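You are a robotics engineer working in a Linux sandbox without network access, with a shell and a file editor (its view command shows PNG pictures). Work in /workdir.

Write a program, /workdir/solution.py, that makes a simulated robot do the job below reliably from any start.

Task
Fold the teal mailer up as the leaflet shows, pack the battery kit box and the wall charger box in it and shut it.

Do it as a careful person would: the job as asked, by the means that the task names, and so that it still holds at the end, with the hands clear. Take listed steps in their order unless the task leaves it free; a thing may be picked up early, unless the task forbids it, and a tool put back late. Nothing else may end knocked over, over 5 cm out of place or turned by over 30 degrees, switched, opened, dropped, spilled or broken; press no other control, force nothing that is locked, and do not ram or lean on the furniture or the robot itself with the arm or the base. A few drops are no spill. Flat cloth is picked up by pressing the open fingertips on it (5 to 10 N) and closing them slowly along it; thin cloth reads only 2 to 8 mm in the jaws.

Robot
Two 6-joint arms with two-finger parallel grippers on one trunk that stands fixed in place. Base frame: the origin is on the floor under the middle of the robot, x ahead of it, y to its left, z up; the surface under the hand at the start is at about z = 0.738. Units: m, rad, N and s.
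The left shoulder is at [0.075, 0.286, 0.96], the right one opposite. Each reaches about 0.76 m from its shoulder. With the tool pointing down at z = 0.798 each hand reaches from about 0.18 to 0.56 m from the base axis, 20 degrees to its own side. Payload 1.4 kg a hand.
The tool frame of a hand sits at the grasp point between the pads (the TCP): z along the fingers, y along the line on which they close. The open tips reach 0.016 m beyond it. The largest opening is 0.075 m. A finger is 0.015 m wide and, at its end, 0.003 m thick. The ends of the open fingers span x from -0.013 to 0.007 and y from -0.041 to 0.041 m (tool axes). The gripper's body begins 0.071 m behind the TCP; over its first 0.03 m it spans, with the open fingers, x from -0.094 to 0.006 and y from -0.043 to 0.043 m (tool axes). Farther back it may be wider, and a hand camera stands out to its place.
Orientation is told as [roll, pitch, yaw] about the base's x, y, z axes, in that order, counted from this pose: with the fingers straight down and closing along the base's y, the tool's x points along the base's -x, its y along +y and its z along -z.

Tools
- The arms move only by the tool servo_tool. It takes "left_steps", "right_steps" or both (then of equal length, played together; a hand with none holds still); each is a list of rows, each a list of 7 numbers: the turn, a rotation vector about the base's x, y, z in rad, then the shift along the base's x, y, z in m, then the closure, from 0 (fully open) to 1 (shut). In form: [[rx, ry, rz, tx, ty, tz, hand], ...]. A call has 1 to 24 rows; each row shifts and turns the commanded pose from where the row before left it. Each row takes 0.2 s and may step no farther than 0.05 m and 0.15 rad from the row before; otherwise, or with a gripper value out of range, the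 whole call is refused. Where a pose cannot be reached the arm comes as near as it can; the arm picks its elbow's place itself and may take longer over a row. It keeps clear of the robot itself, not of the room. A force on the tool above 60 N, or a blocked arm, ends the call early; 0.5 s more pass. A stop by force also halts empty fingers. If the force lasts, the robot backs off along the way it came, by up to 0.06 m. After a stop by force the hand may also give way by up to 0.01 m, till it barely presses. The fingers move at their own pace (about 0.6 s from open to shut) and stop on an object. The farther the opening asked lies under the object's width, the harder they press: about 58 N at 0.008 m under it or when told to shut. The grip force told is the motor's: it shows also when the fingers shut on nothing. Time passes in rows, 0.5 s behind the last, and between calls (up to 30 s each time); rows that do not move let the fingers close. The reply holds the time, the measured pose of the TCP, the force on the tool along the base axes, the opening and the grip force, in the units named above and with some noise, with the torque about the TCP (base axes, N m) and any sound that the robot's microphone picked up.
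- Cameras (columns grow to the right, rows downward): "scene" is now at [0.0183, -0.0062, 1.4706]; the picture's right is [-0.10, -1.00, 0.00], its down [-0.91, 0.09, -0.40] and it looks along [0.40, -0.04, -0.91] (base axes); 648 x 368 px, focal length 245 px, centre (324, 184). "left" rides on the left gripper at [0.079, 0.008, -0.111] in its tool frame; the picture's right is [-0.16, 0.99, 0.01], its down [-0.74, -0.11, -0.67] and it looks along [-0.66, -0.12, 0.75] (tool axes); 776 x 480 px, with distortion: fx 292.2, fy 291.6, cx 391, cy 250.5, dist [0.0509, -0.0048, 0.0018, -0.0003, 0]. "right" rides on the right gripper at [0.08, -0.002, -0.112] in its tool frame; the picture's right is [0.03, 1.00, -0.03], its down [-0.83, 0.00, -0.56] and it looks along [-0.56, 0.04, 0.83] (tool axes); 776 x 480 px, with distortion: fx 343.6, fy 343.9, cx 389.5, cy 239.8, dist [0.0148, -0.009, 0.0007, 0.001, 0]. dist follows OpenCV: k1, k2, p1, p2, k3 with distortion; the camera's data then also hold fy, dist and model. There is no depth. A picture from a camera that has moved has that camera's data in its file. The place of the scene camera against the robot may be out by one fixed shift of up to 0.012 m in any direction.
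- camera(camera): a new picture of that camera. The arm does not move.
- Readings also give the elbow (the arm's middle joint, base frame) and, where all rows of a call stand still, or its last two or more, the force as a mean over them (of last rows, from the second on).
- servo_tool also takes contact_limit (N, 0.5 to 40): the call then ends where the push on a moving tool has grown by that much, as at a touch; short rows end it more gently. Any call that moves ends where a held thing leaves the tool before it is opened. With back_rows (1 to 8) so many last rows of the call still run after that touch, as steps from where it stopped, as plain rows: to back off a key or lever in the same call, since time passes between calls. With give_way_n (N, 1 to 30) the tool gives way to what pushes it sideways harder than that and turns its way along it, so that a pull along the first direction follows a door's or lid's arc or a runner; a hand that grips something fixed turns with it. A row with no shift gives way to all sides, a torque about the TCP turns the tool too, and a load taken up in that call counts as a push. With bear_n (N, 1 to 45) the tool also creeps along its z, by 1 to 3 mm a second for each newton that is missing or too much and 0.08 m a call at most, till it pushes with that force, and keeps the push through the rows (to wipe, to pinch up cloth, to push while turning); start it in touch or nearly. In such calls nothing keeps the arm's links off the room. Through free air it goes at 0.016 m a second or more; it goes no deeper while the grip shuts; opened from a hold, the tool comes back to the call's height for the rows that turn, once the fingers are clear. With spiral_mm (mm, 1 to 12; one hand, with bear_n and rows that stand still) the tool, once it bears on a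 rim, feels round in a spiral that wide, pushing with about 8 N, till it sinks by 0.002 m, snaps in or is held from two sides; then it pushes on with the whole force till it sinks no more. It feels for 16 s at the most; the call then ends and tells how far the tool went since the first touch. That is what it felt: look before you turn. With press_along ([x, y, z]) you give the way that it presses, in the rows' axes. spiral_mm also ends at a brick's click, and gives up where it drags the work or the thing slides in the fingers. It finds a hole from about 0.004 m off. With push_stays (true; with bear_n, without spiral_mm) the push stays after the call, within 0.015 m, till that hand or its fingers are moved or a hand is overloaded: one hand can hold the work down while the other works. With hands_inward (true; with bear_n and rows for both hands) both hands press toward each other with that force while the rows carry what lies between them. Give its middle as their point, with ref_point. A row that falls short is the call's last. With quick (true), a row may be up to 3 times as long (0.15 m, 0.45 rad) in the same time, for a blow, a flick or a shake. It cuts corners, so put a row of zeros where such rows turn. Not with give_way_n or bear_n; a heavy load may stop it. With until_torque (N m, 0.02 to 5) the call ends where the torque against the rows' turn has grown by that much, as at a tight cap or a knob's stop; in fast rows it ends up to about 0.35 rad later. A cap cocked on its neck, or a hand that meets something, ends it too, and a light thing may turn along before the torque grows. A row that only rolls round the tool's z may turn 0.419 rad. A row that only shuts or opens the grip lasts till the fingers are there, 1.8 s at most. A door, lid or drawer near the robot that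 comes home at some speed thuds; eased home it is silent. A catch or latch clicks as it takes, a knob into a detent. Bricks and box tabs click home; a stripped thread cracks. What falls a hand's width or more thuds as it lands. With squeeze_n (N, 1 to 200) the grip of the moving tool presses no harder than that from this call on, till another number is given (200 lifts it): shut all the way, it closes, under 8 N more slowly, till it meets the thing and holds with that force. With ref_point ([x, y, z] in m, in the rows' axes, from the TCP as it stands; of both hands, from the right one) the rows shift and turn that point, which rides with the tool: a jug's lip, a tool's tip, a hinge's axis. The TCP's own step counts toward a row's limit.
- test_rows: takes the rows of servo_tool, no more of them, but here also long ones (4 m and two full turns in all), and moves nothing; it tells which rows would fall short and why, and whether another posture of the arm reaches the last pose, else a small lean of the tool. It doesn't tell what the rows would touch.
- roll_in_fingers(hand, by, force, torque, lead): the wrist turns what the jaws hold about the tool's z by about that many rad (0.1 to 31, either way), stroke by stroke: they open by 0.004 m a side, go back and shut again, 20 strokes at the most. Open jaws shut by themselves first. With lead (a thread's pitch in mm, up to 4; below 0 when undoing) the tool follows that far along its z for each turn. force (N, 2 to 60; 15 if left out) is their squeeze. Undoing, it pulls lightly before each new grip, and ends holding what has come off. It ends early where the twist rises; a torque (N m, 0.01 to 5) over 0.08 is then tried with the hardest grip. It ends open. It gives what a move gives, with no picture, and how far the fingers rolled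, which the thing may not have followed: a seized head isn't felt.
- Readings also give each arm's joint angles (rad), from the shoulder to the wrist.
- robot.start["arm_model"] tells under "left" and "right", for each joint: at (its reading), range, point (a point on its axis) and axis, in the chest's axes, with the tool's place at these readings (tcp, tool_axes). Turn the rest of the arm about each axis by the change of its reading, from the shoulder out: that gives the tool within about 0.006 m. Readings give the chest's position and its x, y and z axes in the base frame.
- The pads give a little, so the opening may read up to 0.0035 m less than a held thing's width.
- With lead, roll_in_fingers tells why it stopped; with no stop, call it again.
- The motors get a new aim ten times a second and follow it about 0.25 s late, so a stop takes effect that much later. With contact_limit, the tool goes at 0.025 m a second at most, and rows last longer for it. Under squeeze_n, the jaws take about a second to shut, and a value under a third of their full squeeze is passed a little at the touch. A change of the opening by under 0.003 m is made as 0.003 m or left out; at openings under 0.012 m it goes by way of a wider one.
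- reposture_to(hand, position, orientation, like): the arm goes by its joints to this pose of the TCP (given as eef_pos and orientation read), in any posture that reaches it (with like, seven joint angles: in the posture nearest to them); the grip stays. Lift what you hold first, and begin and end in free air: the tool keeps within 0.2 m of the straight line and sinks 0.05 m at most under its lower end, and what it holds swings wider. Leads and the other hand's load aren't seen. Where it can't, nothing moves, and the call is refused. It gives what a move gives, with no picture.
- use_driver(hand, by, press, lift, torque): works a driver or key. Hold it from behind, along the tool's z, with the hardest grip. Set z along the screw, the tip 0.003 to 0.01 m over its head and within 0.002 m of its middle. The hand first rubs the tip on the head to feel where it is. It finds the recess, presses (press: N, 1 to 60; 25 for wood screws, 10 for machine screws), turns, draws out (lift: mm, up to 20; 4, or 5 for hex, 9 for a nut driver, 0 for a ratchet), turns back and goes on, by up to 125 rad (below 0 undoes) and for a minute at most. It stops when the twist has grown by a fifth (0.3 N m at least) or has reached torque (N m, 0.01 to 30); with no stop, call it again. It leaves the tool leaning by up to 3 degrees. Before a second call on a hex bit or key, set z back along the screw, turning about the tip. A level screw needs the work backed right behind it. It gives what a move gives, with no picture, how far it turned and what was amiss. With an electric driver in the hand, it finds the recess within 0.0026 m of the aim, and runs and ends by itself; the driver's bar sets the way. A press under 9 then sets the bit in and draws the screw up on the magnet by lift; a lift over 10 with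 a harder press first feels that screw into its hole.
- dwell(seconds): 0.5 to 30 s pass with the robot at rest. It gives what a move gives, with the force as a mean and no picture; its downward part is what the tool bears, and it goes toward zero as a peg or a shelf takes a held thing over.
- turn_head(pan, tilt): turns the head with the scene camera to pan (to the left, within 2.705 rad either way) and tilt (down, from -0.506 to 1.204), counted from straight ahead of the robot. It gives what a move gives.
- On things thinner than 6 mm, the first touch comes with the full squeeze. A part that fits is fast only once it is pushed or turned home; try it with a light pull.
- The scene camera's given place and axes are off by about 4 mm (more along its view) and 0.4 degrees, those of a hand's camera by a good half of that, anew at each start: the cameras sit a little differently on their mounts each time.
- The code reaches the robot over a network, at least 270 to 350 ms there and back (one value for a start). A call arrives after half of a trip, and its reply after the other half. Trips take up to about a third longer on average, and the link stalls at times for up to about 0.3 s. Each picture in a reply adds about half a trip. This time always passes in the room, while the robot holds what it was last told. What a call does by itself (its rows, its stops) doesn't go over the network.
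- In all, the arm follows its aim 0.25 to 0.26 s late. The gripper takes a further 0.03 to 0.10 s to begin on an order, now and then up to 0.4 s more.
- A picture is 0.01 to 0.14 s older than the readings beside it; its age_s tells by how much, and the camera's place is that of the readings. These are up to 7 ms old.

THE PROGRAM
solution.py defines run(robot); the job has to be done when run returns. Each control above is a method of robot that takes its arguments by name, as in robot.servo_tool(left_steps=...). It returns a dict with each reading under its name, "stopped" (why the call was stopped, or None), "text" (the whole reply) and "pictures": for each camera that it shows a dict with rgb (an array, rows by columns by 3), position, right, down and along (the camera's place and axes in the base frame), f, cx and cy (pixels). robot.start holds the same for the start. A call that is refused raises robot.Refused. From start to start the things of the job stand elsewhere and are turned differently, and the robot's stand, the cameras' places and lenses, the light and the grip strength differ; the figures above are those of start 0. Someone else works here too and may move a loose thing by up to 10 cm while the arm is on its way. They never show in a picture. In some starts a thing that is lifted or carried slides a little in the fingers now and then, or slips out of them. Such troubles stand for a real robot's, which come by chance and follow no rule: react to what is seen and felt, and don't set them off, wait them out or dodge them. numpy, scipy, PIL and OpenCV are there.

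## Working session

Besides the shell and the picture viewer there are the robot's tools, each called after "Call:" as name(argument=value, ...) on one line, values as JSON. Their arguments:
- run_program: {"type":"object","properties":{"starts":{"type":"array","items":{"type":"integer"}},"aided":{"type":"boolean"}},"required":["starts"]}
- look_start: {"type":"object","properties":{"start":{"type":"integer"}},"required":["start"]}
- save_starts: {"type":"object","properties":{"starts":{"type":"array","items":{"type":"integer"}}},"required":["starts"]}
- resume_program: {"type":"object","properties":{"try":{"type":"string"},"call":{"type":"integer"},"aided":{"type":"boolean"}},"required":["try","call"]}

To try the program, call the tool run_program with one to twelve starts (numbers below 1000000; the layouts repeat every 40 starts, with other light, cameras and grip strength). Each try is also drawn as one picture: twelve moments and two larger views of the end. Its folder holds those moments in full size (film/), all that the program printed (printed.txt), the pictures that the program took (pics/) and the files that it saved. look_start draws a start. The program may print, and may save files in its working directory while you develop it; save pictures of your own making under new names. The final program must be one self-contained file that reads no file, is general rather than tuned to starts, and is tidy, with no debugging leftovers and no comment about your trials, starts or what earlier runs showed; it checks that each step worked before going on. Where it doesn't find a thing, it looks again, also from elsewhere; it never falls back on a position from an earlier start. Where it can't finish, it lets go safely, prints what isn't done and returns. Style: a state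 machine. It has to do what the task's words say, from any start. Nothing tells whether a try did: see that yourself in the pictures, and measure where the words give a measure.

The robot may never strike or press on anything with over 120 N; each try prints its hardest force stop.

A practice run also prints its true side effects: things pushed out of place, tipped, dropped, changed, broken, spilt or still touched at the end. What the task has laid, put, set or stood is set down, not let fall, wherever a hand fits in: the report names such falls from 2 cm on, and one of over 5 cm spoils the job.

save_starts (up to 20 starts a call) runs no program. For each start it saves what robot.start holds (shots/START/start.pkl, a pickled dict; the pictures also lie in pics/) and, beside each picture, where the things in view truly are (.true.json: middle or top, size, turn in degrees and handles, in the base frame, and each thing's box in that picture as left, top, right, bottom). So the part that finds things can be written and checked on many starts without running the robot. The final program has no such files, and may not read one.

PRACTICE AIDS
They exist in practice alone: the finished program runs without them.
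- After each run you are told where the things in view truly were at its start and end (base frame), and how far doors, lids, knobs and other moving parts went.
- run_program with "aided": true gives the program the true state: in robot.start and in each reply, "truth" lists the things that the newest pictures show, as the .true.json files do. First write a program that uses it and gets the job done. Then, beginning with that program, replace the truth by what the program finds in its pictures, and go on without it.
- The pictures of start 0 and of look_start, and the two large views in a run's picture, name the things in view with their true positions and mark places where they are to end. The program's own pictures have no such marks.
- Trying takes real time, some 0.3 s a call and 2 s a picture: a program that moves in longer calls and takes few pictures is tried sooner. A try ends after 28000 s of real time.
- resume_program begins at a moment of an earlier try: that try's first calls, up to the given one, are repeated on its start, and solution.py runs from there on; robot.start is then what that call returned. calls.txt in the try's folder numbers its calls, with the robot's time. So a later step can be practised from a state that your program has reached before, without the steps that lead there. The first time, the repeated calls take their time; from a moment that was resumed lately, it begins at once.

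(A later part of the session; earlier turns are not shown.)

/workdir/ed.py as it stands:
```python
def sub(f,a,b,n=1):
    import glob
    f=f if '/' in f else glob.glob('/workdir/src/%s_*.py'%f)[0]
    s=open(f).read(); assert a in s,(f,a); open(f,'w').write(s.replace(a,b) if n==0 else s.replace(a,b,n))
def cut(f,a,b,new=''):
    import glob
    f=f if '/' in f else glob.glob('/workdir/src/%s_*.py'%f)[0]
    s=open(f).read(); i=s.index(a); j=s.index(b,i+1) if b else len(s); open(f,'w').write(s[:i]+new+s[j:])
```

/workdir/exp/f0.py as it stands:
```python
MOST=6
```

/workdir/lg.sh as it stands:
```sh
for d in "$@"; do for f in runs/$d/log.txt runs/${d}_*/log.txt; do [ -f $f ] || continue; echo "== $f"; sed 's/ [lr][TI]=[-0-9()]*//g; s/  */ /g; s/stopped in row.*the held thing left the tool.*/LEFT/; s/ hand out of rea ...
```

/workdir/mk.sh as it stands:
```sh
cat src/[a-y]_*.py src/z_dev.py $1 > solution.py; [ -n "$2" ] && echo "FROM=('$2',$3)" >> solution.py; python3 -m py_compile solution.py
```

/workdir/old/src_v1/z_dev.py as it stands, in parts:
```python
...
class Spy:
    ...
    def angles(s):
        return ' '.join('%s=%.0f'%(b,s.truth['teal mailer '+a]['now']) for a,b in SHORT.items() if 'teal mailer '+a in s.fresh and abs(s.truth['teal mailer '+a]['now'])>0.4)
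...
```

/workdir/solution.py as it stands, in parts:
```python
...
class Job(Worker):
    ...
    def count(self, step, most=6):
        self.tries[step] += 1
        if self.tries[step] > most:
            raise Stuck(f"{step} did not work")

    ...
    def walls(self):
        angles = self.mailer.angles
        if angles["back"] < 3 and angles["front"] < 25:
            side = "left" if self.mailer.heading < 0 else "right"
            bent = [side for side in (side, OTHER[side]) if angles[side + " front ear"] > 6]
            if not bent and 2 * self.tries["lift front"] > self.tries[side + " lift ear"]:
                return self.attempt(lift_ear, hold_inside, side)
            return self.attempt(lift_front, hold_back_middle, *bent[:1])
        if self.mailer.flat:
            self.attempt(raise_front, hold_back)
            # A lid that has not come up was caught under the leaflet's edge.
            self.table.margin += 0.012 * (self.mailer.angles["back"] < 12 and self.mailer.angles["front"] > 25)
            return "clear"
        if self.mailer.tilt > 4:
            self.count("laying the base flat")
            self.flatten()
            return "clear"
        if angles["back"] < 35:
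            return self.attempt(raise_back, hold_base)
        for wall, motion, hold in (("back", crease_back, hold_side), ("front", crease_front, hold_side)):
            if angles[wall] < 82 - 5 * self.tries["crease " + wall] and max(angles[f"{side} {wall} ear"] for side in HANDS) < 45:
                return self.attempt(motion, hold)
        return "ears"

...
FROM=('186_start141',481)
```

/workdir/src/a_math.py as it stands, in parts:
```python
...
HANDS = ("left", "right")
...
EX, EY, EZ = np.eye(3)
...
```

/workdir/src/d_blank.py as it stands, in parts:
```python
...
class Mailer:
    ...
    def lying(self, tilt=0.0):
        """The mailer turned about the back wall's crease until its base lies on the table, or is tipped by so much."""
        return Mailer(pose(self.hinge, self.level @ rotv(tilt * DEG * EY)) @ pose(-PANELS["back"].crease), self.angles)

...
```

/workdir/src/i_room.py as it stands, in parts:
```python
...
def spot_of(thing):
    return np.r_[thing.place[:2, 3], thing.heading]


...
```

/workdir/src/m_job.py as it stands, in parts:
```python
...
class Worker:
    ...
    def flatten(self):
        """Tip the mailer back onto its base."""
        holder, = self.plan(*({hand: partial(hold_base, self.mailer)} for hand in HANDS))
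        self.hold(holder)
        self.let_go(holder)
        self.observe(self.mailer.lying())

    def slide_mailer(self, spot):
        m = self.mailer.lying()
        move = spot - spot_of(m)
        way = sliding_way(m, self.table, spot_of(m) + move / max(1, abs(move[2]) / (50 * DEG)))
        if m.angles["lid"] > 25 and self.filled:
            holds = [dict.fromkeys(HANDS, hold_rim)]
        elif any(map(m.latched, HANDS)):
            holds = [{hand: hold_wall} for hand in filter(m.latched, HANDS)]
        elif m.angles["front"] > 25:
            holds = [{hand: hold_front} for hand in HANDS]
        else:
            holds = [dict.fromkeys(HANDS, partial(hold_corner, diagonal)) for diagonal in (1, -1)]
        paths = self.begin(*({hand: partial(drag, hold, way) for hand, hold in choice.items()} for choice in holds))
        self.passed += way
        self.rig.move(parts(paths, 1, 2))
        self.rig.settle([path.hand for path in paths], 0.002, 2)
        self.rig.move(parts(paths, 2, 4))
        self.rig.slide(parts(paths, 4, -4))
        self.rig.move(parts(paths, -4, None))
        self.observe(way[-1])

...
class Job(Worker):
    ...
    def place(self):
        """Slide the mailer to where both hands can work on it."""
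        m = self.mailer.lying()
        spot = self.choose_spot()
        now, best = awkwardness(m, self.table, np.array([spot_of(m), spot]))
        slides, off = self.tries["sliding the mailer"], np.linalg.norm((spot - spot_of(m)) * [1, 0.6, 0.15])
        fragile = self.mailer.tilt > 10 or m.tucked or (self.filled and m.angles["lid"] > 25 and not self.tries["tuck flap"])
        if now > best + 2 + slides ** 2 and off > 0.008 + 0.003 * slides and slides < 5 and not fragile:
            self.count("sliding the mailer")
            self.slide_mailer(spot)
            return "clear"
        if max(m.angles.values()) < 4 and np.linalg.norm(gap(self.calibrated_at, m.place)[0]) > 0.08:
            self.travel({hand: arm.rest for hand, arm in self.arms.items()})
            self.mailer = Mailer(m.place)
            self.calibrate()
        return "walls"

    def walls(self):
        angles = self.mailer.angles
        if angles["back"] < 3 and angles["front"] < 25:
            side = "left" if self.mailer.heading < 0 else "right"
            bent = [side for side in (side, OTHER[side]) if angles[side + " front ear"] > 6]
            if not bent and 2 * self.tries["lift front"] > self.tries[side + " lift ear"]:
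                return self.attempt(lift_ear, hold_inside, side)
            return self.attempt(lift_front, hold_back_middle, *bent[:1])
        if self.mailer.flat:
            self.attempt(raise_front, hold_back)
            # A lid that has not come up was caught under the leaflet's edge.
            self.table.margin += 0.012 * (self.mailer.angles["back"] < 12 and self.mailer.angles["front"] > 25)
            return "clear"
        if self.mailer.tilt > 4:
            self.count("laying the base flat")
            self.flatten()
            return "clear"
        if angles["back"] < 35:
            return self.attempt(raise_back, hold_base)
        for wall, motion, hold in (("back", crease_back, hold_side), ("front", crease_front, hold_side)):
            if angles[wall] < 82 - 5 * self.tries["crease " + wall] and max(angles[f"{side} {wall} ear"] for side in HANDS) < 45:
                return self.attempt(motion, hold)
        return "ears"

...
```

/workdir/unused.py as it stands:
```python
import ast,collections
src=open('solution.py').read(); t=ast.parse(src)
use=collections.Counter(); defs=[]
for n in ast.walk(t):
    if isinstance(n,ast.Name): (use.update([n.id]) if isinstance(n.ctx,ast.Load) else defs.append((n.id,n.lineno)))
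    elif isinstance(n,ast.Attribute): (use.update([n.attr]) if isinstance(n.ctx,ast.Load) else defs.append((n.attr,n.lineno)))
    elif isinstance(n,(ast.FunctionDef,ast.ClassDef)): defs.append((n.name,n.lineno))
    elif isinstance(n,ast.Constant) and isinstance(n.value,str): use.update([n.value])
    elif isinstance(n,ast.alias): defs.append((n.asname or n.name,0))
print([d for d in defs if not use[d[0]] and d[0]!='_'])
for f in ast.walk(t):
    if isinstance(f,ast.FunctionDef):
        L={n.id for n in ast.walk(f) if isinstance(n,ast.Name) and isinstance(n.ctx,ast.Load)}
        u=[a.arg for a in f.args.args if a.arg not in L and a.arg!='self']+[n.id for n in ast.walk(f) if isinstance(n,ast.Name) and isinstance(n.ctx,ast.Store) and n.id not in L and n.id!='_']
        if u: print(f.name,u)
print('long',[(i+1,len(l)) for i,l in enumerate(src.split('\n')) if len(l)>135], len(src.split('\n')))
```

View /workdir/tmp/v.png

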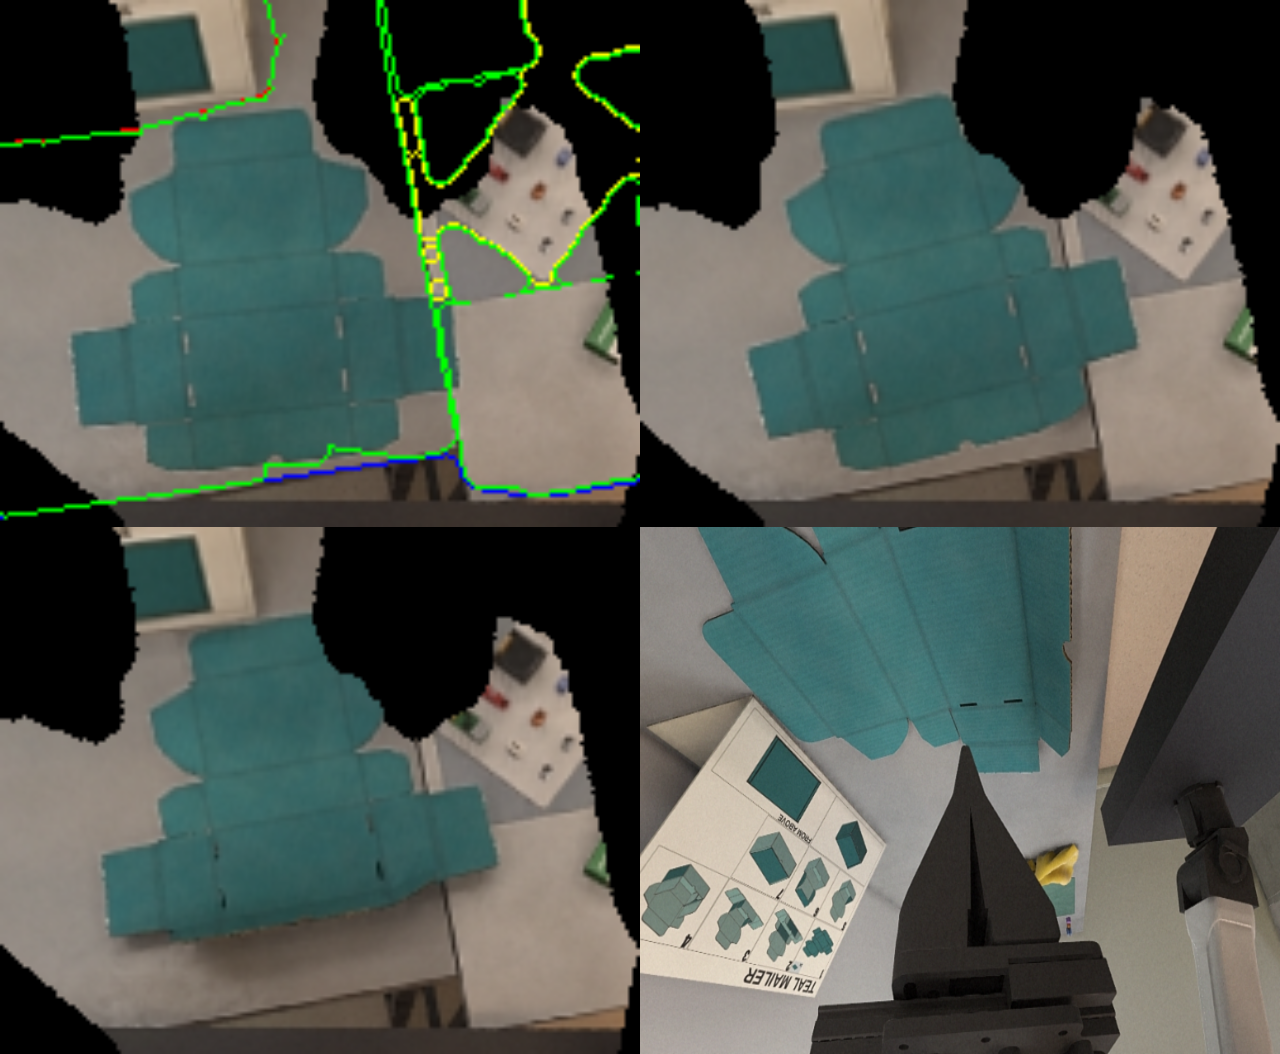

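```bash
cd /workdir && grep -n "^class Mailer" -A95 src/d_blank.py | grep -v '^[0-9]*-$' | cut -d- -f2- ; sed -n 1,124p src/h_folds.py | grep -v '^$'
```

```text
53:class Mailer:
    """The pose of the mailer's base and the angle of each crease in degrees."""
    def __init__(self, place, angles=None):
        self.place = place
        self.angles = dict.fromkeys(NAMES[1:], 0.0) | (angles or {})
        self.frames = {"base": place}
        for name, angle in self.angles.items():
            panel = PANELS[name]
            turn = rotv(angle * DEG * panel.axis)
            self.frames[name] = self.frames[panel.parent] @ pose(panel.crease - turn @ panel.crease, turn)
        self.stack = np.array(list(self.frames.values()))
        self.heading = np.arctan2(-place[0, 1], place[1, 1])
        self.tilt = np.arccos(min(place[2, 2], 1)) / DEG
        self.level = rotv(self.heading * EZ)
        self.hinge = apply(place, PANELS["back"].crease)
    def bent(self, angles):
        return Mailer(self.place, self.angles | angles)
    def at(self, x, y, heading):
        return Mailer(flat_pose(x, y, self.place[2, 3], heading), self.angles)
    def rolled(self, side):
        """An outer wall stays upright only if the inner wall is rolled over it."""
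        return self.angles[side + " outer"] > 78
    def latched(self, side):
        return self.rolled(side) and self.angles[side + " top"] + self.angles[side + " inner"] > 160
    @property
    def flat(self):
        return self.angles["back"] < 12 or self.angles["front"] < 25
    @property
    def closed(self):
        return self.tucked and self.angles["lid"] > 89 and min(self.angles[side + " wing"] for side in HANDS) > 70
    @property
    def tucked(self):
        x, _, z = apply(inv(self.place), self.point("flap", 327, 0)) / MM
        return x > -73 and z < 68 and self.angles["lid"] > 50
    def turned(self, angle):
        return Mailer(pose(self.place[:3, 3], rotv(angle * EZ) @ self.place[:3, :3]), self.angles)
    def lying(self, tilt=0.0):
        """The mailer turned about the back wall's crease until its base lies on the table, or is tipped by so much."""
        return Mailer(pose(self.hinge, self.level @ rotv(tilt * DEG * EY)) @ pose(-PANELS["back"].crease), self.angles)
    def tipped(self, angle):
        """The mailer with its back wall on the table and its base turned up."""
        return self.bent({"back": angle}).lying(angle)
    def point(self, name, x, y, z=0.0):
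        """Where the point of a panel is now that lies at x, y, z (mm) on the flat blank."""
        return apply(self.frames[name], np.array([x, y, z]) * MM)
    def vector(self, name, x, y, z):
        return self.frames[name][:3, :3] @ [x, y, z]
    def contains(self, points):
        return bool((np.abs(apply(inv(self.place), points)[..., :2]) < [0.071, 0.107]).all())
    def locate(self, points):
        """For each panel and point: how far it lies beyond the outline, and how high over the middle of the card."""
        local = (points - self.stack[:, None, :3, 3]) @ self.stack[:, :3, :3]
        beyond = (SIDES[..., :2] @ local[..., :2].transpose(0, 2, 1) + SIDES[..., 2:]).max(1)
        return np.maximum(beyond, 0), local[..., 2]
    def hits(self, eye, points):
        """For each panel and point: how far behind the point the ray from the eye meets the panel, if it does."""
        start, local = ((p - self.stack[:, None, :3, 3]) @ self.stack[:, :3, :3] for p in (eye, points))
        share = start[..., 2] / (start[..., 2] - local[..., 2] + 1e-12)
        met = start[..., :2] + share[..., None] * (local - start)[..., :2]
        inside = (SIDES[..., :2] @ met.transpose(0, 2, 1) + SIDES[..., 2:]).max(1) < 0
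        return np.where(inside & (share > 0), (share - 1) * np.linalg.norm(points - eye, axis=1), np.inf)
    def pierced(self, starts, ends):
        """Does any of these straight lines pass through the card?"""
        (a, first), (b, second) = self.locate(starts), self.locate(ends)
        return bool(((a + b == 0) & (first * second < 0)).any())
    def gaps(self, balls):
        beyond, height = self.locate(balls[:, :3])
        return np.hypot(beyond, np.maximum(np.abs(height) - HALF_CARD, 0)) - balls[:, 3]
CARTONS = {"battery kit box": (0.104, 0.052, 0.018), "wall charger box": (0.082, 0.046, 0.026)}
@dataclass
class Carton:
    """A box to be packed: the pose of the middle of its underside, with x along its length, and its size."""
    name: str
    place: np.ndarray
# ---------------------------------------------------------------- motions of one hand
# Each is told for the right hand, in the mailer's axes, in mm, degrees and N, and is mirrored for the left.
SPRING_BACK = (10, 55, 95, 138, 180), (0, 20, 46, 75, 105)
SPRUNG_SIDE = 50, 40, 67
MISSED_TUCK = {"lid": 76, "flap": 42}
def kept(angle):
    """The angle that a fresh crease springs back to."""
    return np.interp(angle, *SPRING_BACK)
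def bend_for(angle):
    return np.interp(angle, *SPRING_BACK[::-1])
def tips_at(m, hand, point, heading, tilt, roll, offset=0.0):
    mirror = -SIDE[hand]
    return pose(point, m.level @ attitude(mirror * heading, tilt, mirror * roll)) @ pose([0, mirror * offset * MM, 0])
def against(m, panel, face, tips, opening=0.0, also=(), finger=0):
    """The pose shifted along a panel's normal until the fingers just touch its inner (1) or outer (-1) face."""
    balls = fingers(opening)
    balls = carry(tips, balls[balls[:, 1] * finger >= 0])
    beyond, height = (a[[NAMES.index(name) for name in (panel, *also)]] for a in m.locate(balls[:, :3]))
    depth = (balls[:, 3] + HALF_CARD - face * height - 3 * beyond).max()
    return pose(m.vector(panel, 0, 0, face * depth)) @ tips
def astride(m, hand, first, second, tilt, **changes):
    """A stop with each fingertip on the outside of a panel; first and second give the panel and the spot on it."""
    a, b = (m.point(panel, x, SIDE[hand] * y, -1.5) for panel, x, y in (first, second))
    x, y, z = m.level.T @ (a - b) * [1, -SIDE[hand], 1] / MM
    opening = np.sqrt(x * x + y * y + z * z)
    tips = tips_at(m, hand, (a + b) / 2, np.arctan2(-x, y) / DEG, tilt, np.arcsin(z / opening) / DEG)
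    for panel, finger in ((first[0], -SIDE[hand]), (second[0], SIDE[hand])) * 2:
        tips = against(m, panel, -1, tips, opening, finger=finger)
    return replace(Stop(tips, opening, mailer=m, touch=(first[0], second[0]), speed=0.05), **changes)
def look_at(m, target, distance, heading, pick, hand):
    """Point the hand's camera at a point, so that it shows beyond the fingertips. The heading is the robot's."""
    turn = attitude(-SIDE[hand] * pick(heading, 30), pick(20, 15))
    eye = target - pick(distance, 80) * MM * (turn @ rotv(-pick(20, 5) * DEG * EY) @ EZ)
    return [Stop(pose(eye, turn) @ pose([-0.08, 0, 0.127]), mailer=m)]
def watch(m, pick, hand):
    return look_at(m, m.point("base", 30, 0, 40), 400, 80, pick, hand)
SURVEY = ((0.39, 0.06, 0.19, 40, 0), (0.32, 0.21, 0.10, 55, 15), (0.51, 0.21, 0.11, 100, -10), (0.49, 0.06, 0.13, 10, 20),
          (0.41, -0.04, 0.10, 95, -20), (0.32, -0.01, 0.10, 45, 0), (0.38, 0.10, 0.09, -20, 0), (0.38, 0.35, 0.15, 80, 0))
def survey(m, x, y, z, heading, roll, pick, hand):
    """One of the poses, spread over the working space, from which the hand's camera sees much of the flat blank."""
    aside = SIDE[hand] * np.clip(m.place[1, 3], -0.15, 0.15) + y
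    point = x, SIDE[hand] * pick(max(aside, 0.05 + aside / 2), 0.04), m.place[2, 3] + z
    return [Stop(pose(point, attitude(-SIDE[hand] * pick(heading, 20), pick(8, 35), -SIDE[hand] * pick(roll, 15))), mailer=m)]
def hold_down(m, hand, panel, x, y, turn, opening=0.0, force=18.0):
    """Press a panel onto the table; a base that is tipped up is led down."""
    def stop(now):
        tips = tips_at(m, hand, now.point(panel, x, SIDE[hand] * y), *turn)
        return Stop(against(now, panel, 1, tips, opening), opening, mailer=now, touch=(panel, "table"), speed=0.05)
    tilts = [m.tilt] if panel == "back" else np.linspace(0, m.tilt, int(1.8 + m.tilt / 15))[::-1]
    down = [stop(m.lying(tilt)) for tilt in tilts]
    return [down[0].shifted(0.035 * EZ), *down, replace(down[-1], force=-force * EZ)]
def hold_back(m, pick, hand, aside=(60, 40)):
    return hold_down(m.tipped(m.angles["back"]), hand, "back", pick(106, 8), pick(*aside),
                     (pick(90, 40), pick(-15, 35), pick(5, 25)), force=28)
def hold_back_middle(m, pick, hand):
    return hold_back(m, pick, hand, (35, 55))
def hold_base(m, pick, hand):
    return hold_down(m, hand, "base", pick(5, 20), pick(0, 60), (pick(60, 60), pick(25, 20), pick(-20, 25)))
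def hold_inside(m, pick, hand):
    return hold_down(m, hand, "base", pick(-12, 25), pick(35, 30), (pick(45, 60), pick(26, 20), pick(12, 30)))
def hold_side(m, pick, hand):
    return hold_down(m, hand, hand + " inner", pick(0, 15), pick(200, 10), (pick(85, 30), pick(35, 12), 0), WIDE, 31)
def hold_corner(diagonal, m, pick, hand):
    """Set the fingertips on the table in the corner between an ear and a side wall; two opposite corners cage the blank."""
    heading, tilt = pick(30, 110), pick(5, 22)
    def stop(room, height=0.0, **changes):
        point = m.point("base", diagonal * SIDE[hand] * (67 + room), SIDE[hand] * (166 + room), height - 1.5 + 0.1 * abs(tilt))
        return Stop(tips_at(m, hand, point, heading, tilt, 0), mailer=m, touch=(*side_parts(hand), "table"), speed=0.05, **changes)
    return [stop(15, 40), stop(15, 12, exact=True), stop(15, force=-2 * EZ), stop(5, force=-2.5 * EZ)]
def hold_front(m, pick, hand):
    """Pinch the front wall from above. As the pads set it more upright, the base slides back under them."""
    y, tilt, upright = SIDE[hand] * pick(45, 20), pick(15, 30), pick(max(m.angles["front"], 62), 24)
    def stop(angle, x, opening, **changes):
        now = m.bent({"front": angle})
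        now = Mailer(pose((m.point("front", -128, y) - now.point("front", x, y)) * [1, 1, 0]) @ m.place, now.angles)
        tips = tips_at(m, hand, now.point("front", x, y), 90, tilt, upright - 90) @ pose(0.009 * EZ)
        return Stop(tips, opening, mailer=now, touch=("front",), speed=0.06, **changes)
    around, height = stop(m.angles["front"], -128, 50), 69 * np.sin(m.angles["front"] * DEG) + 5
    return [*(around.shifted(-back * around.pose[:3, 2]) for back in (0.055, 0.028, 0)),
            stop(upright, max(-128, -66.4 - height / np.sin(upright * DEG)), 0, pause=2)]
```

```bash
cd /workdir && python3 - <<'E'
from ed import *
sub('h','90, tilt, upright - 90)','90, tilt, upright + m.tilt - 90)')
sub('m','''            holds = [{hand: hold_front} for hand in HANDS]
''','''            holds = [{hand: hold_front} for hand in HANDS]
            way = [now.lying(self.mailer.tilt) for now in way]
''')
sub('m','''            self.flatten()
            return "clear"''','''            if self.tries["laying the base flat"] % 2:
                self.flatten()
            else:
                self.slide_mailer(spot_of(self.mailer.lying()) - 0.03 * EX)
            return "clear"''')
sub('m','''        fragile = self.mailer.tilt > 10 or m.tucked or (self.filled and m.angles["lid"] > 25 and not self.tries["tuck flap"])
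''','''        fragile = (self.mailer.tilt > (10 if m.flat else 4) or m.tucked
                   or (self.filled and m.angles["lid"] > 25 and not self.tries["tuck flap"]))
''')
E
cat > exp/u.py <<'E'
MOST=2; UNTIL=lambda job: job.mailer.angles['back']>35 or job.rig.robot.n>FROM[1]+70
E
sh mk.sh exp/u.py 186_start143 459
```

```text
(no output)
```

Call:
resume_program(try="186_start143", call=459)

```text
start 143: the program ran to its end; ended at 1052 s after 64 calls; force stops 0; side effects: none; picture: runs/193_start143/film.png
truly, at the start (base frame, m): teal mailer middle [0.319, 0.336, 0.746], turned -90.0 degrees; battery kit box middle [0.308, -0.002, 0.754], turned 82.0 degrees; teal mailer inside top [0.323, 0.336, 0.748], turned -90.0 degrees; wall charger box middle [0.637, 0.057, 0.757], turned -151.0 degrees; teal mailer front wall middle [0.219, 0.336, 0.746], turned to 0.0 degrees (shut 90.0, open 0.0); teal mailer right front ear middle [0.22, 0.201, 0.746], turned to -0.0 degrees (shut 90.0, open 0.0); teal mailer right outer wall middle [0.32, 0.193, 0.746], turned to 0.0 degrees (shut 90.0, open 0.0); teal mailer back wall middle [0.421, 0.336, 0.746], turned to -0.0 degrees (shut 90.0, open 0.0); teal mailer left front ear middle [0.219, 0.471, 0.746], turned to -0.0 degrees (shut 90.0, open 0.0); teal mailer left outer wall middle [0.319, 0.479, 0.746], turned to 0.0 degrees (shut 90.0, open 0.0); teal mailer right wall top middle [0.32, 0.155, 0.746], turned to 0.0 degrees (shut 90.0, open 0.0); teal mailer right back ear middle [0.419, 0.201, 0.746], turned to 0.0 degrees (shut 90.0, open 0.0); teal mailer left wall top middle [0.319, 0.517, 0.746], turned to 0.0 degrees (shut 90.0, open 0.0); teal mailer left back ear middle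 [0.419, 0.471, 0.746], turned to 0.0 degrees (shut 90.0, open 0.0); teal mailer right inner wall middle [0.32, 0.118, 0.746], turned to 0.0 degrees (shut 90.0, open 0.0); camera module middle [0.515, -0.22, 0.763], turned -37.0 degrees
truly, at the end (base frame, m): teal mailer middle [0.305, 0.105, 0.764], turned -79.0 degrees; battery kit box middle [0.424, -0.321, 0.754], turned -30.0 degrees; teal mailer inside top [0.31, 0.106, 0.764], turned -79.0 degrees; wall charger box middle [0.41, -0.425, 0.757], turned 148.0 degrees; teal mailer left inner wall middle [0.265, 0.32, 0.764], turned to -0.0 degrees (shut 90.0, open 0.0); teal mailer left wall top middle [0.272, 0.283, 0.764], turned to -0.1 degrees (shut 90.0, open 0.0); teal mailer left front ear middle [0.199, 0.222, 0.809], turned to 0.2 degrees (shut 90.0, open 0.0); teal mailer left outer wall middle [0.279, 0.246, 0.764], turned to -0.0 degrees (shut 90.0, open 0.0); teal mailer left back ear middle [0.376, 0.256, 0.747], turned to 0.0 degrees (shut 90.0, open 0.0); yellow cloth middle [0.237, 0.779, 0.763], its own corners [[0.313, 0.814, 0.751], [0.282, 0.741, 0.747], [0.16, 0.734, 0.746], [0.168, 0.876, 0.747]], 29% lying open; teal mailer left lid wing middle [0.478, 0.263, 0.747], turned to 0.2 degrees (shut 90.0, open 0.0); camera module middle [0.515, -0.22, 0.763], turned -37.0 degrees; camera module middle [0.552, -0.248, 0.763], turned -37.0 degrees; teal mailer front wall middle [0.224, 0.09, 0.81], turned to 41.7 degrees (shut 90.0, open 0.0)
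truly, parts that move: teal mailer front wall turns from 90 (shut) to 0 (open) degrees: 0 at the start, -1.8 to 70.6 on the way, 41.7 at the end; teal mailer right front ear turns from 90 (shut) to 0 (open) degrees: -0 at the start, -0 to 30.2 on the way, 17.5 at the end; teal mailer right outer wall turns from 90 (shut) to 0 (open) degrees: 0 at the start, -0.4 to 1.9 on the way, 0.1 at the end; teal mailer back wall turns from 90 (shut) to 0 (open) degrees: -0 at the start, -0.3 to 57.7 on the way, 15.8 at the end; teal mailer left front ear turns from 90 (shut) to 0 (open) degrees: -0 at the start, -0 to 1.1 on the way, 0.2 at the end; teal mailer left outer wall turns from 90 (shut) to 0 (open) degrees: 0 at the start, -0.1 to 3 on the way, -0 at the end; teal mailer right wall top turns from 90 (shut) to 0 (open) degrees: 0 at the start, -0.2 to 1.1 on the way, 1 at the end; teal mailer right back ear turns from 90 (shut) to 0 (open) degrees: 0 at the start, 0 to 0.5 on the way, 0.5 at the end
```

```bash
cd /workdir && sh lg.sh 193; cat fin.sh; sh fin.sh; python3 unused.py; wc solution.py
```

```text
== runs/193_start143/log.txt

resumed /workdir/runs/186_start143/ck_0459_.pkl
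459 PLAN drag l[45,15,62] > 0.97 @361,100/9.9 tilt14.0
473 PLAN hold_base l[5,0,64,25,-20] > 0.96 tilt14.5
482 PLAN drag r[45,15,62] > 0.96 @331,102/10.7 tilt15.6
496 PLAN hold_base r[5,-2,68,24,-19] > 0.96 tilt16.0
505 PLAN drag r[46,17,68] > 0.95 @300,105/10.5 tilt15.6
Not done: laying the base flat did not work, so the mailer is not folded, packed and shut.
END done 523 real 162 cpu 13
cat src/[a-y]_*.py > solution.py; python3 -m py_compile solution.py
[('run', 2761), ('__call__', 1232)]
shift_carton ['hand']
steady ['stop']
skim ['stop']
check_pinch ['stop']
long [(1916, 138)] 2765
  2764  17445 142599 solution.py
```

```bash
cd /workdir && python3 - <<'E'
from ed import *
cut('m','        if self.mailer.tilt > 4:\n','        if angles["back"] < 35:','''        if self.mailer.tilt > 4 and (angles["back"] >= 35 or self.tries["laying the base flat"] < 2):
            self.count("laying the base flat")
            if self.tries["laying the base flat"] == 2:
                self.slide_mailer(spot_of(self.mailer.lying()) - 0.02 * EX)
            else:
                self.flatten()
            return "clear"
''')
E
sed -n 1916p solution.py; sh mk.sh exp/u.py 186_start143 459
```

```text
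            *(stop(40, angle, np.interp(angle, [flap, 110], [1, 4.5]), exact=angle == goal) for angle in np.linspace(flap + 20, goal, 6)),
```

Call:
resume_program(try="186_start143", call=459)

```text
start 143: the program ran to its end; ended at 986 s after 25 calls; force stops 0; side effects: none; picture: runs/194_start143/film.png
truly, at the start (base frame, m): teal mailer middle [0.319, 0.336, 0.746], turned -90.0 degrees; battery kit box middle [0.308, -0.002, 0.754], turned 82.0 degrees; teal mailer inside top [0.323, 0.336, 0.748], turned -90.0 degrees; wall charger box middle [0.637, 0.057, 0.757], turned -151.0 degrees; teal mailer front wall middle [0.219, 0.336, 0.746], turned to 0.0 degrees (shut 90.0, open 0.0); teal mailer right front ear middle [0.22, 0.201, 0.746], turned to -0.0 degrees (shut 90.0, open 0.0); teal mailer right outer wall middle [0.32, 0.193, 0.746], turned to 0.0 degrees (shut 90.0, open 0.0); teal mailer back wall middle [0.421, 0.336, 0.746], turned to -0.0 degrees (shut 90.0, open 0.0); teal mailer left front ear middle [0.219, 0.471, 0.746], turned to -0.0 degrees (shut 90.0, open 0.0); teal mailer left outer wall middle [0.319, 0.479, 0.746], turned to 0.0 degrees (shut 90.0, open 0.0); teal mailer right wall top middle [0.32, 0.155, 0.746], turned to 0.0 degrees (shut 90.0, open 0.0); teal mailer right back ear middle [0.419, 0.201, 0.746], turned to 0.0 degrees (shut 90.0, open 0.0); teal mailer left wall top middle [0.319, 0.517, 0.746], turned to 0.0 degrees (shut 90.0, open 0.0); teal mailer left back ear middle [0.419, 0.471, 0.746], turned to 0.0 degrees (shut 90.0, open 0.0); teal mailer right inner wall middle [0.32, 0.118, 0.746], turned to 0.0 degrees (shut 90.0, open 0.0); camera module middle [0.515, -0.22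, 0.763], turned -37.0 degrees
truly, at the end (base frame, m): teal mailer middle [0.374, 0.101, 0.746], turned -80.0 degrees; battery kit box middle [0.424, -0.321, 0.754], turned -30.0 degrees; teal mailer inside top [0.378, 0.102, 0.748], turned -80.0 degrees; wall charger box middle [0.41, -0.425, 0.757], turned 148.0 degrees; teal mailer left lid wing middle [0.517, 0.25, 0.838], turned to 1.4 degrees (shut 90.0, open 0.0); teal mailer right front ear middle [0.312, -0.045, 0.775], turned to 17.5 degrees (shut 90.0, open 0.0); teal mailer left back ear middle [0.441, 0.249, 0.769], turned to 0.0 degrees (shut 90.0, open 0.0); teal mailer right lid wing middle [0.558, 0.008, 0.837], turned to 0.4 degrees (shut 90.0, open 0.0); teal mailer right outer wall middle [0.398, -0.04, 0.747], turned to 0.6 degrees (shut 90.0, open 0.0); teal mailer lid middle [0.537, 0.129, 0.836], turned to 0.6 degrees (shut 90.0, open 0.0); teal mailer right back ear middle [0.486, -0.017, 0.769], turned to 0.5 degrees (shut 90.0, open 0.0); teal mailer left outer wall middle [0.35, 0.242, 0.746], turned to 0.1 degrees (shut 90.0, open 0.0); teal mailer right wall top middle [0.404, -0.077, 0.747], turned to 1.0 degrees (shut 90.0, open 0.0); teal mailer left wall top middle [0.343, 0.279, 0.746], turned to -0.0 degrees (shut 90.0, open 0.0); teal mailer left front ear middle [0.261, 0.219, 0.768], turned to 0.2 degrees (shut 90.0, open 0.0); teal mailer right inner wall middle [0.411, -0.114, 0.749], turned to 0.6 degrees (shut 90.0, open 0.0)
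truly, parts that move: teal mailer front wall turns from 90 (shut) to 0 (open) degrees: 0 at the start, 0 to 64.9 on the way, 41.4 at the end; teal mailer right front ear turns from 90 (shut) to 0 (open) degrees: -0 at the start, -0 to 17.5 on the way, 17.5 at the end; teal mailer right outer wall turns from 90 (shut) to 0 (open) degrees: 0 at the start, 0 to 0.7 on the way, 0.6 at the end; teal mailer back wall turns from 90 (shut) to 0 (open) degrees: -0 at the start, -0 to 102.2 on the way, 42 at the end; teal mailer left front ear turns from 90 (shut) to 0 (open) degrees: -0 at the start, -0 to 0.2 on the way, 0.2 at the end; teal mailer left outer wall turns from 90 (shut) to 0 (open) degrees: 0 at the start, 0 to 0.2 on the way, 0.1 at the end; teal mailer right wall top turns from 90 (shut) to 0 (open) degrees: 0 at the start, 0 to 1.1 on the way, 1 at the end; teal mailer right back ear turns from 90 (shut) to 0 (open) degrees: 0 at the start, 0 to 0.5 on the way, 0.5 at the end
```

```bash
cd /workdir && sh lg.sh 194; grep -n "^def crease_flap" -A26 src/h_folds.py; grep -n "#" src/[a-y]_*.py | grep -v "\-\-\-\-" | cut -d: -f3- | sed 's/^ *//'; sed -n 1,30p src/a_math.py
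```

```text
== runs/194_start143/log.txt

resumed /workdir/runs/186_start143/ck_0459_.pkl
459 PLAN drag l[45,15,62] > 0.96 @370,100/9.7 tilt13.9
472 PLAN raise_back l[208,135,4,10,60,181,124,13,8,75] r[5,-2,67,24,-20] > 0.94 B=43
END clear 484 real 77 cpu 10
506:def crease_flap(m, pick, hand, goal=142):
507-    """Crease the flap of a half-shut lid. Its edge is pushed towards the hinge, since a push on its face only lowers the lid."""
508-    y, tilt, first = SIDE[hand] * pick(0, 40), pick(15, 25), pick(5, 10)
509-
510-    def stop(lid, flap, force=0.0, **changes):
511-        now = m.bent({"lid": lid, "flap": flap})
512-        edge, depth = now.point("flap", 327, y), np.interp(flap, [110, goal], [26, 17])
513-        tips = tips_at(m, hand, edge, 90, tilt, np.interp(lid + flap, [120, 176], [first, -28]), 0.45 * depth) @ pose(depth * MM * EZ)
514-        return Stop(tips, 0, force * unit(now.point("lid", 136, y) - edge), now, ("flap", "lid"), speed=0.05, **changes)
515-
516-    flap, off = m.angles["flap"], m.vector("base", -0.015, 0, 0)
517-    before, after = stop(m.angles["lid"], flap), stop(42, kept(goal) - 15)
518-    return [before.shifted(off + 0.05 * EZ), before.shifted(off, exact=True), before,
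519-            *(stop(40, angle, np.interp(angle, [flap, 110], [1, 4.5]), exact=angle == goal) for angle in np.linspace(flap + 20, goal, 6)),
520-            stop(40, 110, 1), after, after.shifted(off), after.shifted(off + 0.05 * EZ)]
521-
522-
523-def shift_carton(m, goal, packing, carton, pick, hand):
524-    """Go down beside a box, and later down to its goal. The hand heads along their x; to pack, it leans back from the lid."""
525-    tilt, height = pick(33, 7) if packing else pick(15, 40), 0.09 if m.contains(goal[:3, 3]) else 0.035
526-    low = max(0.005 + 0.005 * np.sin(abs(tilt) * DEG), carton.size[2] - 0.017)
527-    hold = pose([0.006 * np.tan(tilt * DEG) - 0.003, 0, low], attitude(0, tilt))
528-    around = Stop(carton.place @ hold, WIDE, mailer=m, touch=(carton.name, "table"), speed=0.06)
529-    there = replace(around, pose=goal @ hold, opening=carton.size[1] / MM + 8, touch=(*CARTONS, *NAMES, "table"))
530-    return [around.shifted(0.05 * EZ), around.shifted(0.032 * EZ, exact=True), replace(around, exact=True),
531-            there.shifted(height * EZ), there]
532-
# An arm's errors: joint zeros, base pose, sag under load, link lengths, play, camera mount.
# The lag of each joint is linear in (1, load, way, way * |load|).
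# The errors of an arm that is stretched out tell little about those of the bent arm.
# The fingers answer about a row sooner than the arm.
# How far each point moves across the outline with the mailer's pose and creases, and with the camera's pose.
# Each is told for the right hand, in the mailer's axes, in mm, degrees and N, and is mirrored for the left.
# Only friction holds the lid down, and it may spring up meanwhile.
# The front edge needs room for the hand and gives no hold where it is flush with the table's rim.
# Nothing may swing up under the robot's deck.
# Either hand has to reach all of the inside.
# A lid that has not come up was caught under the leaflet's edge.
"""Fold the teal mailer, pack the battery kit box and the wall charger box in it, and shut it.

The mailer is modelled as hinged panels and fitted to the pictures after every step. The class Job at the end is
the state machine: it picks the next fold from what was seen, and the planner fits that fold to the room there is.
"""
import heapq
import re
from collections import Counter
from contextlib import contextmanager, suppress
from dataclasses import dataclass, replace
from functools import partial
from itertools import product

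import cv2
import numpy as np
from scipy.linalg import block_diag
from scipy.ndimage import median_filter
from scipy.optimize import least_squares
from scipy.spatial.distance import cdist
from scipy.spatial.transform import Rotation

HANDS = ("left", "right")
SIDE = {"left": 1, "right": -1}
OTHER = {"left": "right", "right": "left"}
MM = 1e-3
DEG = np.pi / 180
EX, EY, EZ = np.eye(3)


# ---------------------------------------------------------------- geometrygrep: warning: stray \ before -
grep: warning: stray \ before -
grep: warning: stray \ before -
```

```bash
cd /workdir && python3 - <<'E'
from ed import *
sub('h','exact=angle == goal) for angle in np.linspace(flap + 20, goal, 6)),','exact=angle == goal)\n              for angle in np.linspace(flap + 20, goal, 6)),')
sub('m',"# A lid that has not come up was caught under the leaflet's edge.","# A lid that stays down may lie under the leaflet's edge.")
E
sh mk.sh exp/f0.py; df -h /workdir | tail -1
```

```text
/dev/vda        252G   14G   68G  18% /
```

Call:
run_program(starts=[152,154,155,156,157,158,159,142,120,121,130,134], aided=true)

```text
start 152: the program ran to its end; ended at 1498 s after 657 calls; force stops 1, the hardest at 60 N; side effects: none; picture: runs/195_start152/film.png
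truly, at the start (base frame, m): teal mailer middle [0.435, 0.162, 0.741], turned -100.0 degrees; battery kit box middle [0.587, -0.114, 0.748], turned -18.0 degrees; teal mailer inside top [0.439, 0.161, 0.742], turned -100.0 degrees; wall charger box middle [0.451, -0.16, 0.752], turned 73.0 degrees; lens ring middle [0.375, -0.461, 0.755], turned -102.0 degrees; lens ring middle [0.385, -0.415, 0.755], turned -102.0 degrees; camera module middle [0.397, -0.358, 0.757], turned -102.0 degrees; loudspeaker middle [0.423, -0.475, 0.756], turned -102.0 degrees; sim reader middle [0.434, -0.424, 0.756], turned -102.0 degrees; camera module middle [0.407, -0.312, 0.757], turned -102.0 degrees; vibration motor middle [0.445, -0.37, 0.756], turned -102.0 degrees; parts carrier middle [0.45, -0.405, 0.747], turned -102.0 degrees; teal mailer left front ear middle [0.36, 0.312, 0.741], turned to -0.0 degrees (shut 90.0, open 0.0); earpiece middle [0.456, -0.323, 0.757], turned -102.0 degrees; charging coil middle [0.485, -0.504, 0.754], turned -102.0 degrees; phone battery pack middle [0.5, -0.432, 0.757], turned -102.0 degrees
truly, at the end (base frame, m): lens ring middle [0.375, -0.461, 0.755], turned -102.0 degrees; lens ring middle [0.385, -0.415, 0.755], turned -102.0 degrees; loudspeaker middle [0.423, -0.475, 0.756], turned -102.0 degrees; sim reader middle [0.434, -0.424, 0.756], turned -102.0 degrees; camera module middle [0.397, -0.358, 0.757], turned -102.0 degrees; vibration motor middle [0.445, -0.37, 0.756], turned -102.0 degrees; parts carrier middle [0.45, -0.405, 0.747], turned -102.0 degrees; charging coil middle [0.485, -0.504, 0.754], turned -102.0 degrees; camera module middle [0.407, -0.312, 0.757], turned -102.0 degrees; phone battery pack middle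 [0.5, -0.432, 0.757], turned -102.0 degrees; earpiece middle [0.456, -0.323, 0.757], turned -102.0 degrees; charging port board middle [0.513, -0.374, 0.756], turned -102.0 degrees; yellow cloth middle [0.533, 0.613, 0.758], its own corners [[0.617, 0.617, 0.746], [0.559, 0.561, 0.742], [0.445, 0.602, 0.74], [0.507, 0.73, 0.742]], 29% lying open; teal mailer left wall top middle [0.406, 0.185, 0.81], turned to 90.1 degrees (shut 90.0, open 0.0); logic board middle [0.523, -0.328, 0.756], turned -102.0 degrees; teal mailer left outer wall middle [0.406, 0.188, 0.776], turned to 89.6 degrees (shut 90.0, open 0.0)
truly, parts that move: teal mailer left front ear turns from 90 (shut) to 0 (open) degrees: -0 at the start, -25.3 to 158 on the way, 89.6 at the end; teal mailer left inner wall turns from 90 (shut) to 0 (open) degrees: 0 at the start, 0 to 124.1 on the way, 90.3 at the end; teal mailer front wall turns from 90 (shut) to 0 (open) degrees: 0 at the start, 0 to 147.9 on the way, 89.3 at the end; teal mailer left outer wall turns from 90 (shut) to 0 (open) degrees: 0 at the start, -1.9 to 91.6 on the way, 89.6 at the end; teal mailer left wall top turns from 90 (shut) to 0 (open) degrees: 0 at the start, -0.4 to 92.5 on the way, 90.1 at the end; teal mailer back wall turns from 90 (shut) to 0 (open) degrees: -0 at the start, -0 to 146.7 on the way, 91 at the end; teal mailer left back ear turns from 90 (shut) to 0 (open) degrees: 0 at the start, -21.2 to 149.8 on the way, 89.6 at the end; teal mailer right front ear turns from 90 (shut) to 0 (open) degrees: -0 at the start, -26.1 to 157.7 on the way, 89.6 at the end

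start 154: the program ran to its end; ended at 1701 s after 728 calls; force stops 0; side effects: post charger broken; picture: runs/195_start154/film.png
truly, at the start (base frame, m): teal mailer middle [0.373, 0.251, 0.736], turned -83.0 degrees; battery kit box middle [0.383, -0.093, 0.743], turned -13.0 degrees; teal mailer inside top [0.377, 0.252, 0.737], turned -83.0 degrees; wall charger box middle [0.579, -0.03, 0.746], turned 41.0 degrees; lens ring middle [0.479, -0.393, 0.75], turned -85.0 degrees; lens ring middle [0.475, -0.344, 0.75], turned -85.0 degrees; loudspeaker middle [0.533, -0.392, 0.752], turned -85.0 degrees; teal mailer front wall middle [0.273, 0.24, 0.736], turned to 0.0 degrees (shut 90.0, open 0.0); sim reader middle [0.528, -0.338, 0.752], turned -85.0 degrees; camera module middle [0.47, -0.284, 0.752], turned -85.0 degrees; vibration motor middle [0.523, -0.281, 0.752], turned -85.0 degrees; teal mailer right front ear middle [0.289, 0.106, 0.736], turned to -0.0 degrees (shut 90.0, open 0.0); teal mailer left front ear middle [0.258, 0.374, 0.736], turned to -0.0 degrees (shut 90.0, open 0.0); parts carrier middle [0.539, -0.315, 0.743], turned -85.0 degrees; camera module middle [0.466, -0.235, 0.752], turned -85.0 degrees; teal mailer right outer wall middle [0.389, 0.109, 0.736], turned to 0.0 degrees (shut 90.0, open 0.0)
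truly, at the end (base frame, m): yellow cloth middle [0.302, 0.699, 0.753], its own corners [[0.382, 0.727, 0.741], [0.343, 0.657, 0.737], [0.222, 0.663, 0.735], [0.243, 0.803, 0.737]], 29% lying open; lens ring middle [0.479, -0.393, 0.75], turned -85.0 degrees; lens ring middle [0.475, -0.344, 0.75], turned -85.0 degrees; loudspeaker middle [0.533, -0.392, 0.752], turned -85.0 degrees; teal mailer left wall top middle [0.389, 0.174, 0.805], turned to 89.6 degrees (shut 90.0, open 0.0); camera module middle [0.47, -0.284, 0.752], turned -85.0 degrees; sim reader middle [0.528, -0.338, 0.752], turned -85.0 degrees; teal mailer left outer wall middle [0.389, 0.177, 0.771], turned to 89.6 degrees (shut 90.0, open 0.0); teal mailer left inner wall middle [0.389, 0.17, 0.771], turned to 90.8 degrees (shut 90.0, open 0.0); teal mailer left lid wing middle [0.389, 0.166, 0.777], turned to 88.1 degrees (shut 90.0, open 0.0); camera module middle [0.466, -0.235, 0.752], turned -85.0 degrees; vibration motor middle [0.523, -0.281, 0.752], turned -85.0 degrees; parts carrier middle [0.539, -0.315, 0.743], turned -85.0 degrees; charging coil middle [0.606, -0.401, 0.75], turned -85.0 degrees; phone frame middle [0.517, -0.79, 0.747], turned -55.0 degrees; earpiece middle [0.519, -0.231, 0.752], turned -85.0 degrees
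truly, parts that move: teal mailer front wall turns from 90 (shut) to 0 (open) degrees: 0 at the start, 0 to 145.7 on the way, 89.3 at the end; teal mailer right front ear turns from 90 (shut) to 0 (open) degrees: -0 at the start, -18.7 to 158.8 on the way, 89.6 at the end; teal mailer left front ear turns from 90 (shut) to 0 (open) degrees: -0 at the start, -18.7 to 158.5 on the way, 89.6 at the end; teal mailer right outer wall turns from 90 (shut) to 0 (open) degrees: 0 at the start, -0.3 to 90.4 on the way, 89.6 at the end; teal mailer left inner wall turns from 90 (shut) to 0 (open) degrees: 0 at the start, -0.1 to 120.4 on the way, 90.8 at the end; teal mailer left wall top turns from 90 (shut) to 0 (open) degrees: 0 at the start, -0.4 to 93.8 on the way, 89.6 at the end; teal mailer left outer wall turns from 90 (shut) to 0 (open) degrees: 0 at the start, -2.9 to 92.7 on the way, 89.6 at the end; teal mailer left back ear turns from 90 (shut) to 0 (open) degrees: 0 at the start, -13.2 to 150.9 on the way, 89.6 at the end

start 155: the program ran to its end; ended at 1721 s after 738 calls; force stops 1, the hardest at 60 N; side effects: none; picture: runs/195_start155/film.png
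truly, at the start (base frame, m): teal mailer middle [0.415, 0.032, 0.749], turned -93.0 degrees; battery kit box middle [0.621, -0.221, 0.756], turned -160.0 degrees; teal mailer inside top [0.419, 0.032, 0.75], turned -93.0 degrees; wall charger box middle [0.401, -0.259, 0.761], turned 163.0 degrees; lens ring middle [0.442, -0.538, 0.763], turned -106.0 degrees; lens ring middle [0.455, -0.491, 0.763], turned -106.0 degrees; loudspeaker middle [0.493, -0.557, 0.764], turned -106.0 degrees; yellow cloth middle [0.463, 0.563, 0.766], its own corners [[0.547, 0.576, 0.753], [0.496, 0.514, 0.75], [0.377, 0.542, 0.748], [0.424, 0.676, 0.75]], 29% lying open; sim reader middle [0.509, -0.504, 0.765], turned -106.0 degrees; teal mailer left inner wall middle [0.428, 0.25, 0.749], turned to 0.0 degrees (shut 90.0, open 0.0); vibration motor middle [0.524, -0.449, 0.765], turned -106.0 degrees; parts carrier middle [0.527, -0.486, 0.755], turned -106.0 degrees; teal mailer left wall top middle [0.426, 0.213, 0.749], turned to 0.0 degrees (shut 90.0, open 0.0); teal mailer left front ear middle [0.324, 0.173, 0.749], turned to -0.0 degrees (shut 90.0, open 0.0); charging coil middle [0.56, -0.592, 0.762], turned -106.0 degrees; teal mailer left outer wall middle [0.424, 0.175, 0.749], turned to 0.0 degrees (shut 90.0, open 0.0)
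truly, at the end (base frame, m): lens ring middle [0.442, -0.538, 0.763], turned -106.0 degrees; lens ring middle [0.455, -0.491, 0.763], turned -106.0 degrees; yellow cloth middle [0.463, 0.563, 0.766], its own corners [[0.547, 0.576, 0.753], [0.496, 0.514, 0.75], [0.377, 0.542, 0.748], [0.424, 0.676, 0.75]], 29% lying open; camera module middle [0.472, -0.432, 0.765], turned -106.0 degrees; loudspeaker middle [0.493, -0.557, 0.764], turned -106.0 degrees; sim reader middle [0.509, -0.504, 0.765], turned -106.0 degrees; camera module middle [0.485, -0.385, 0.765], turned -106.0 degrees; vibration motor middle [0.524, -0.449, 0.765], turned -106.0 degrees; parts carrier middle [0.527, -0.486, 0.755], turned -106.0 degrees; earpiece middle [0.538, -0.4, 0.765], turned -106.0 degrees; charging coil middle [0.56, -0.592, 0.762], turned -106.0 degrees; phone battery pack middle [0.581, -0.519, 0.765], turned -106.0 degrees; teal mailer left wall top middle [0.404, 0.18, 0.818], turned to 83.7 degrees (shut 90.0, open 0.0); charging port board middle [0.599, -0.459, 0.764], turned -106.0 degrees; teal mailer left outer wall middle [0.404, 0.183, 0.783], turned to 89.7 degrees (shut 90.0, open 0.0); teal mailer left inner wall middle [0.404, 0.177, 0.784], turned to 96.6 degrees (shut 90.0, open 0.0)
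truly, parts that move: teal mailer left inner wall turns from 90 (shut) to 0 (open) degrees: 0 at the start, 0 to 124.4 on the way, 96.6 at the end; teal mailer left wall top turns from 90 (shut) to 0 (open) degrees: 0 at the start, -0.5 to 89 on the way, 83.7 at the end; teal mailer left front ear turns from 90 (shut) to 0 (open) degrees: -0 at the start, -24.1 to 157.2 on the way, 89.6 at the end; teal mailer left outer wall turns from 90 (shut) to 0 (open) degrees: 0 at the start, -2 to 93.2 on the way, 89.7 at the end; teal mailer front wall turns from 90 (shut) to 0 (open) degrees: 0 at the start, 0 to 147.1 on the way, 89.3 at the end; teal mailer back wall turns from 90 (shut) to 0 (open) degrees: -0 at the start, -0 to 104.9 on the way, 91.1 at the end; teal mailer left back ear turns from 90 (shut) to 0 (open) degrees: 0 at the start, -20.6 to 148.4 on the way, 89.6 at the end; teal mailer right outer wall turns from 90 (shut) to 0 (open) degrees: 0 at the start, -0.6 to 90.4 on the way, 89.6 at the end

start 156: the program ran to its end; ended at 1545 s after 646 calls; force stops 0; side effects: none; picture: runs/195_start156/film.png
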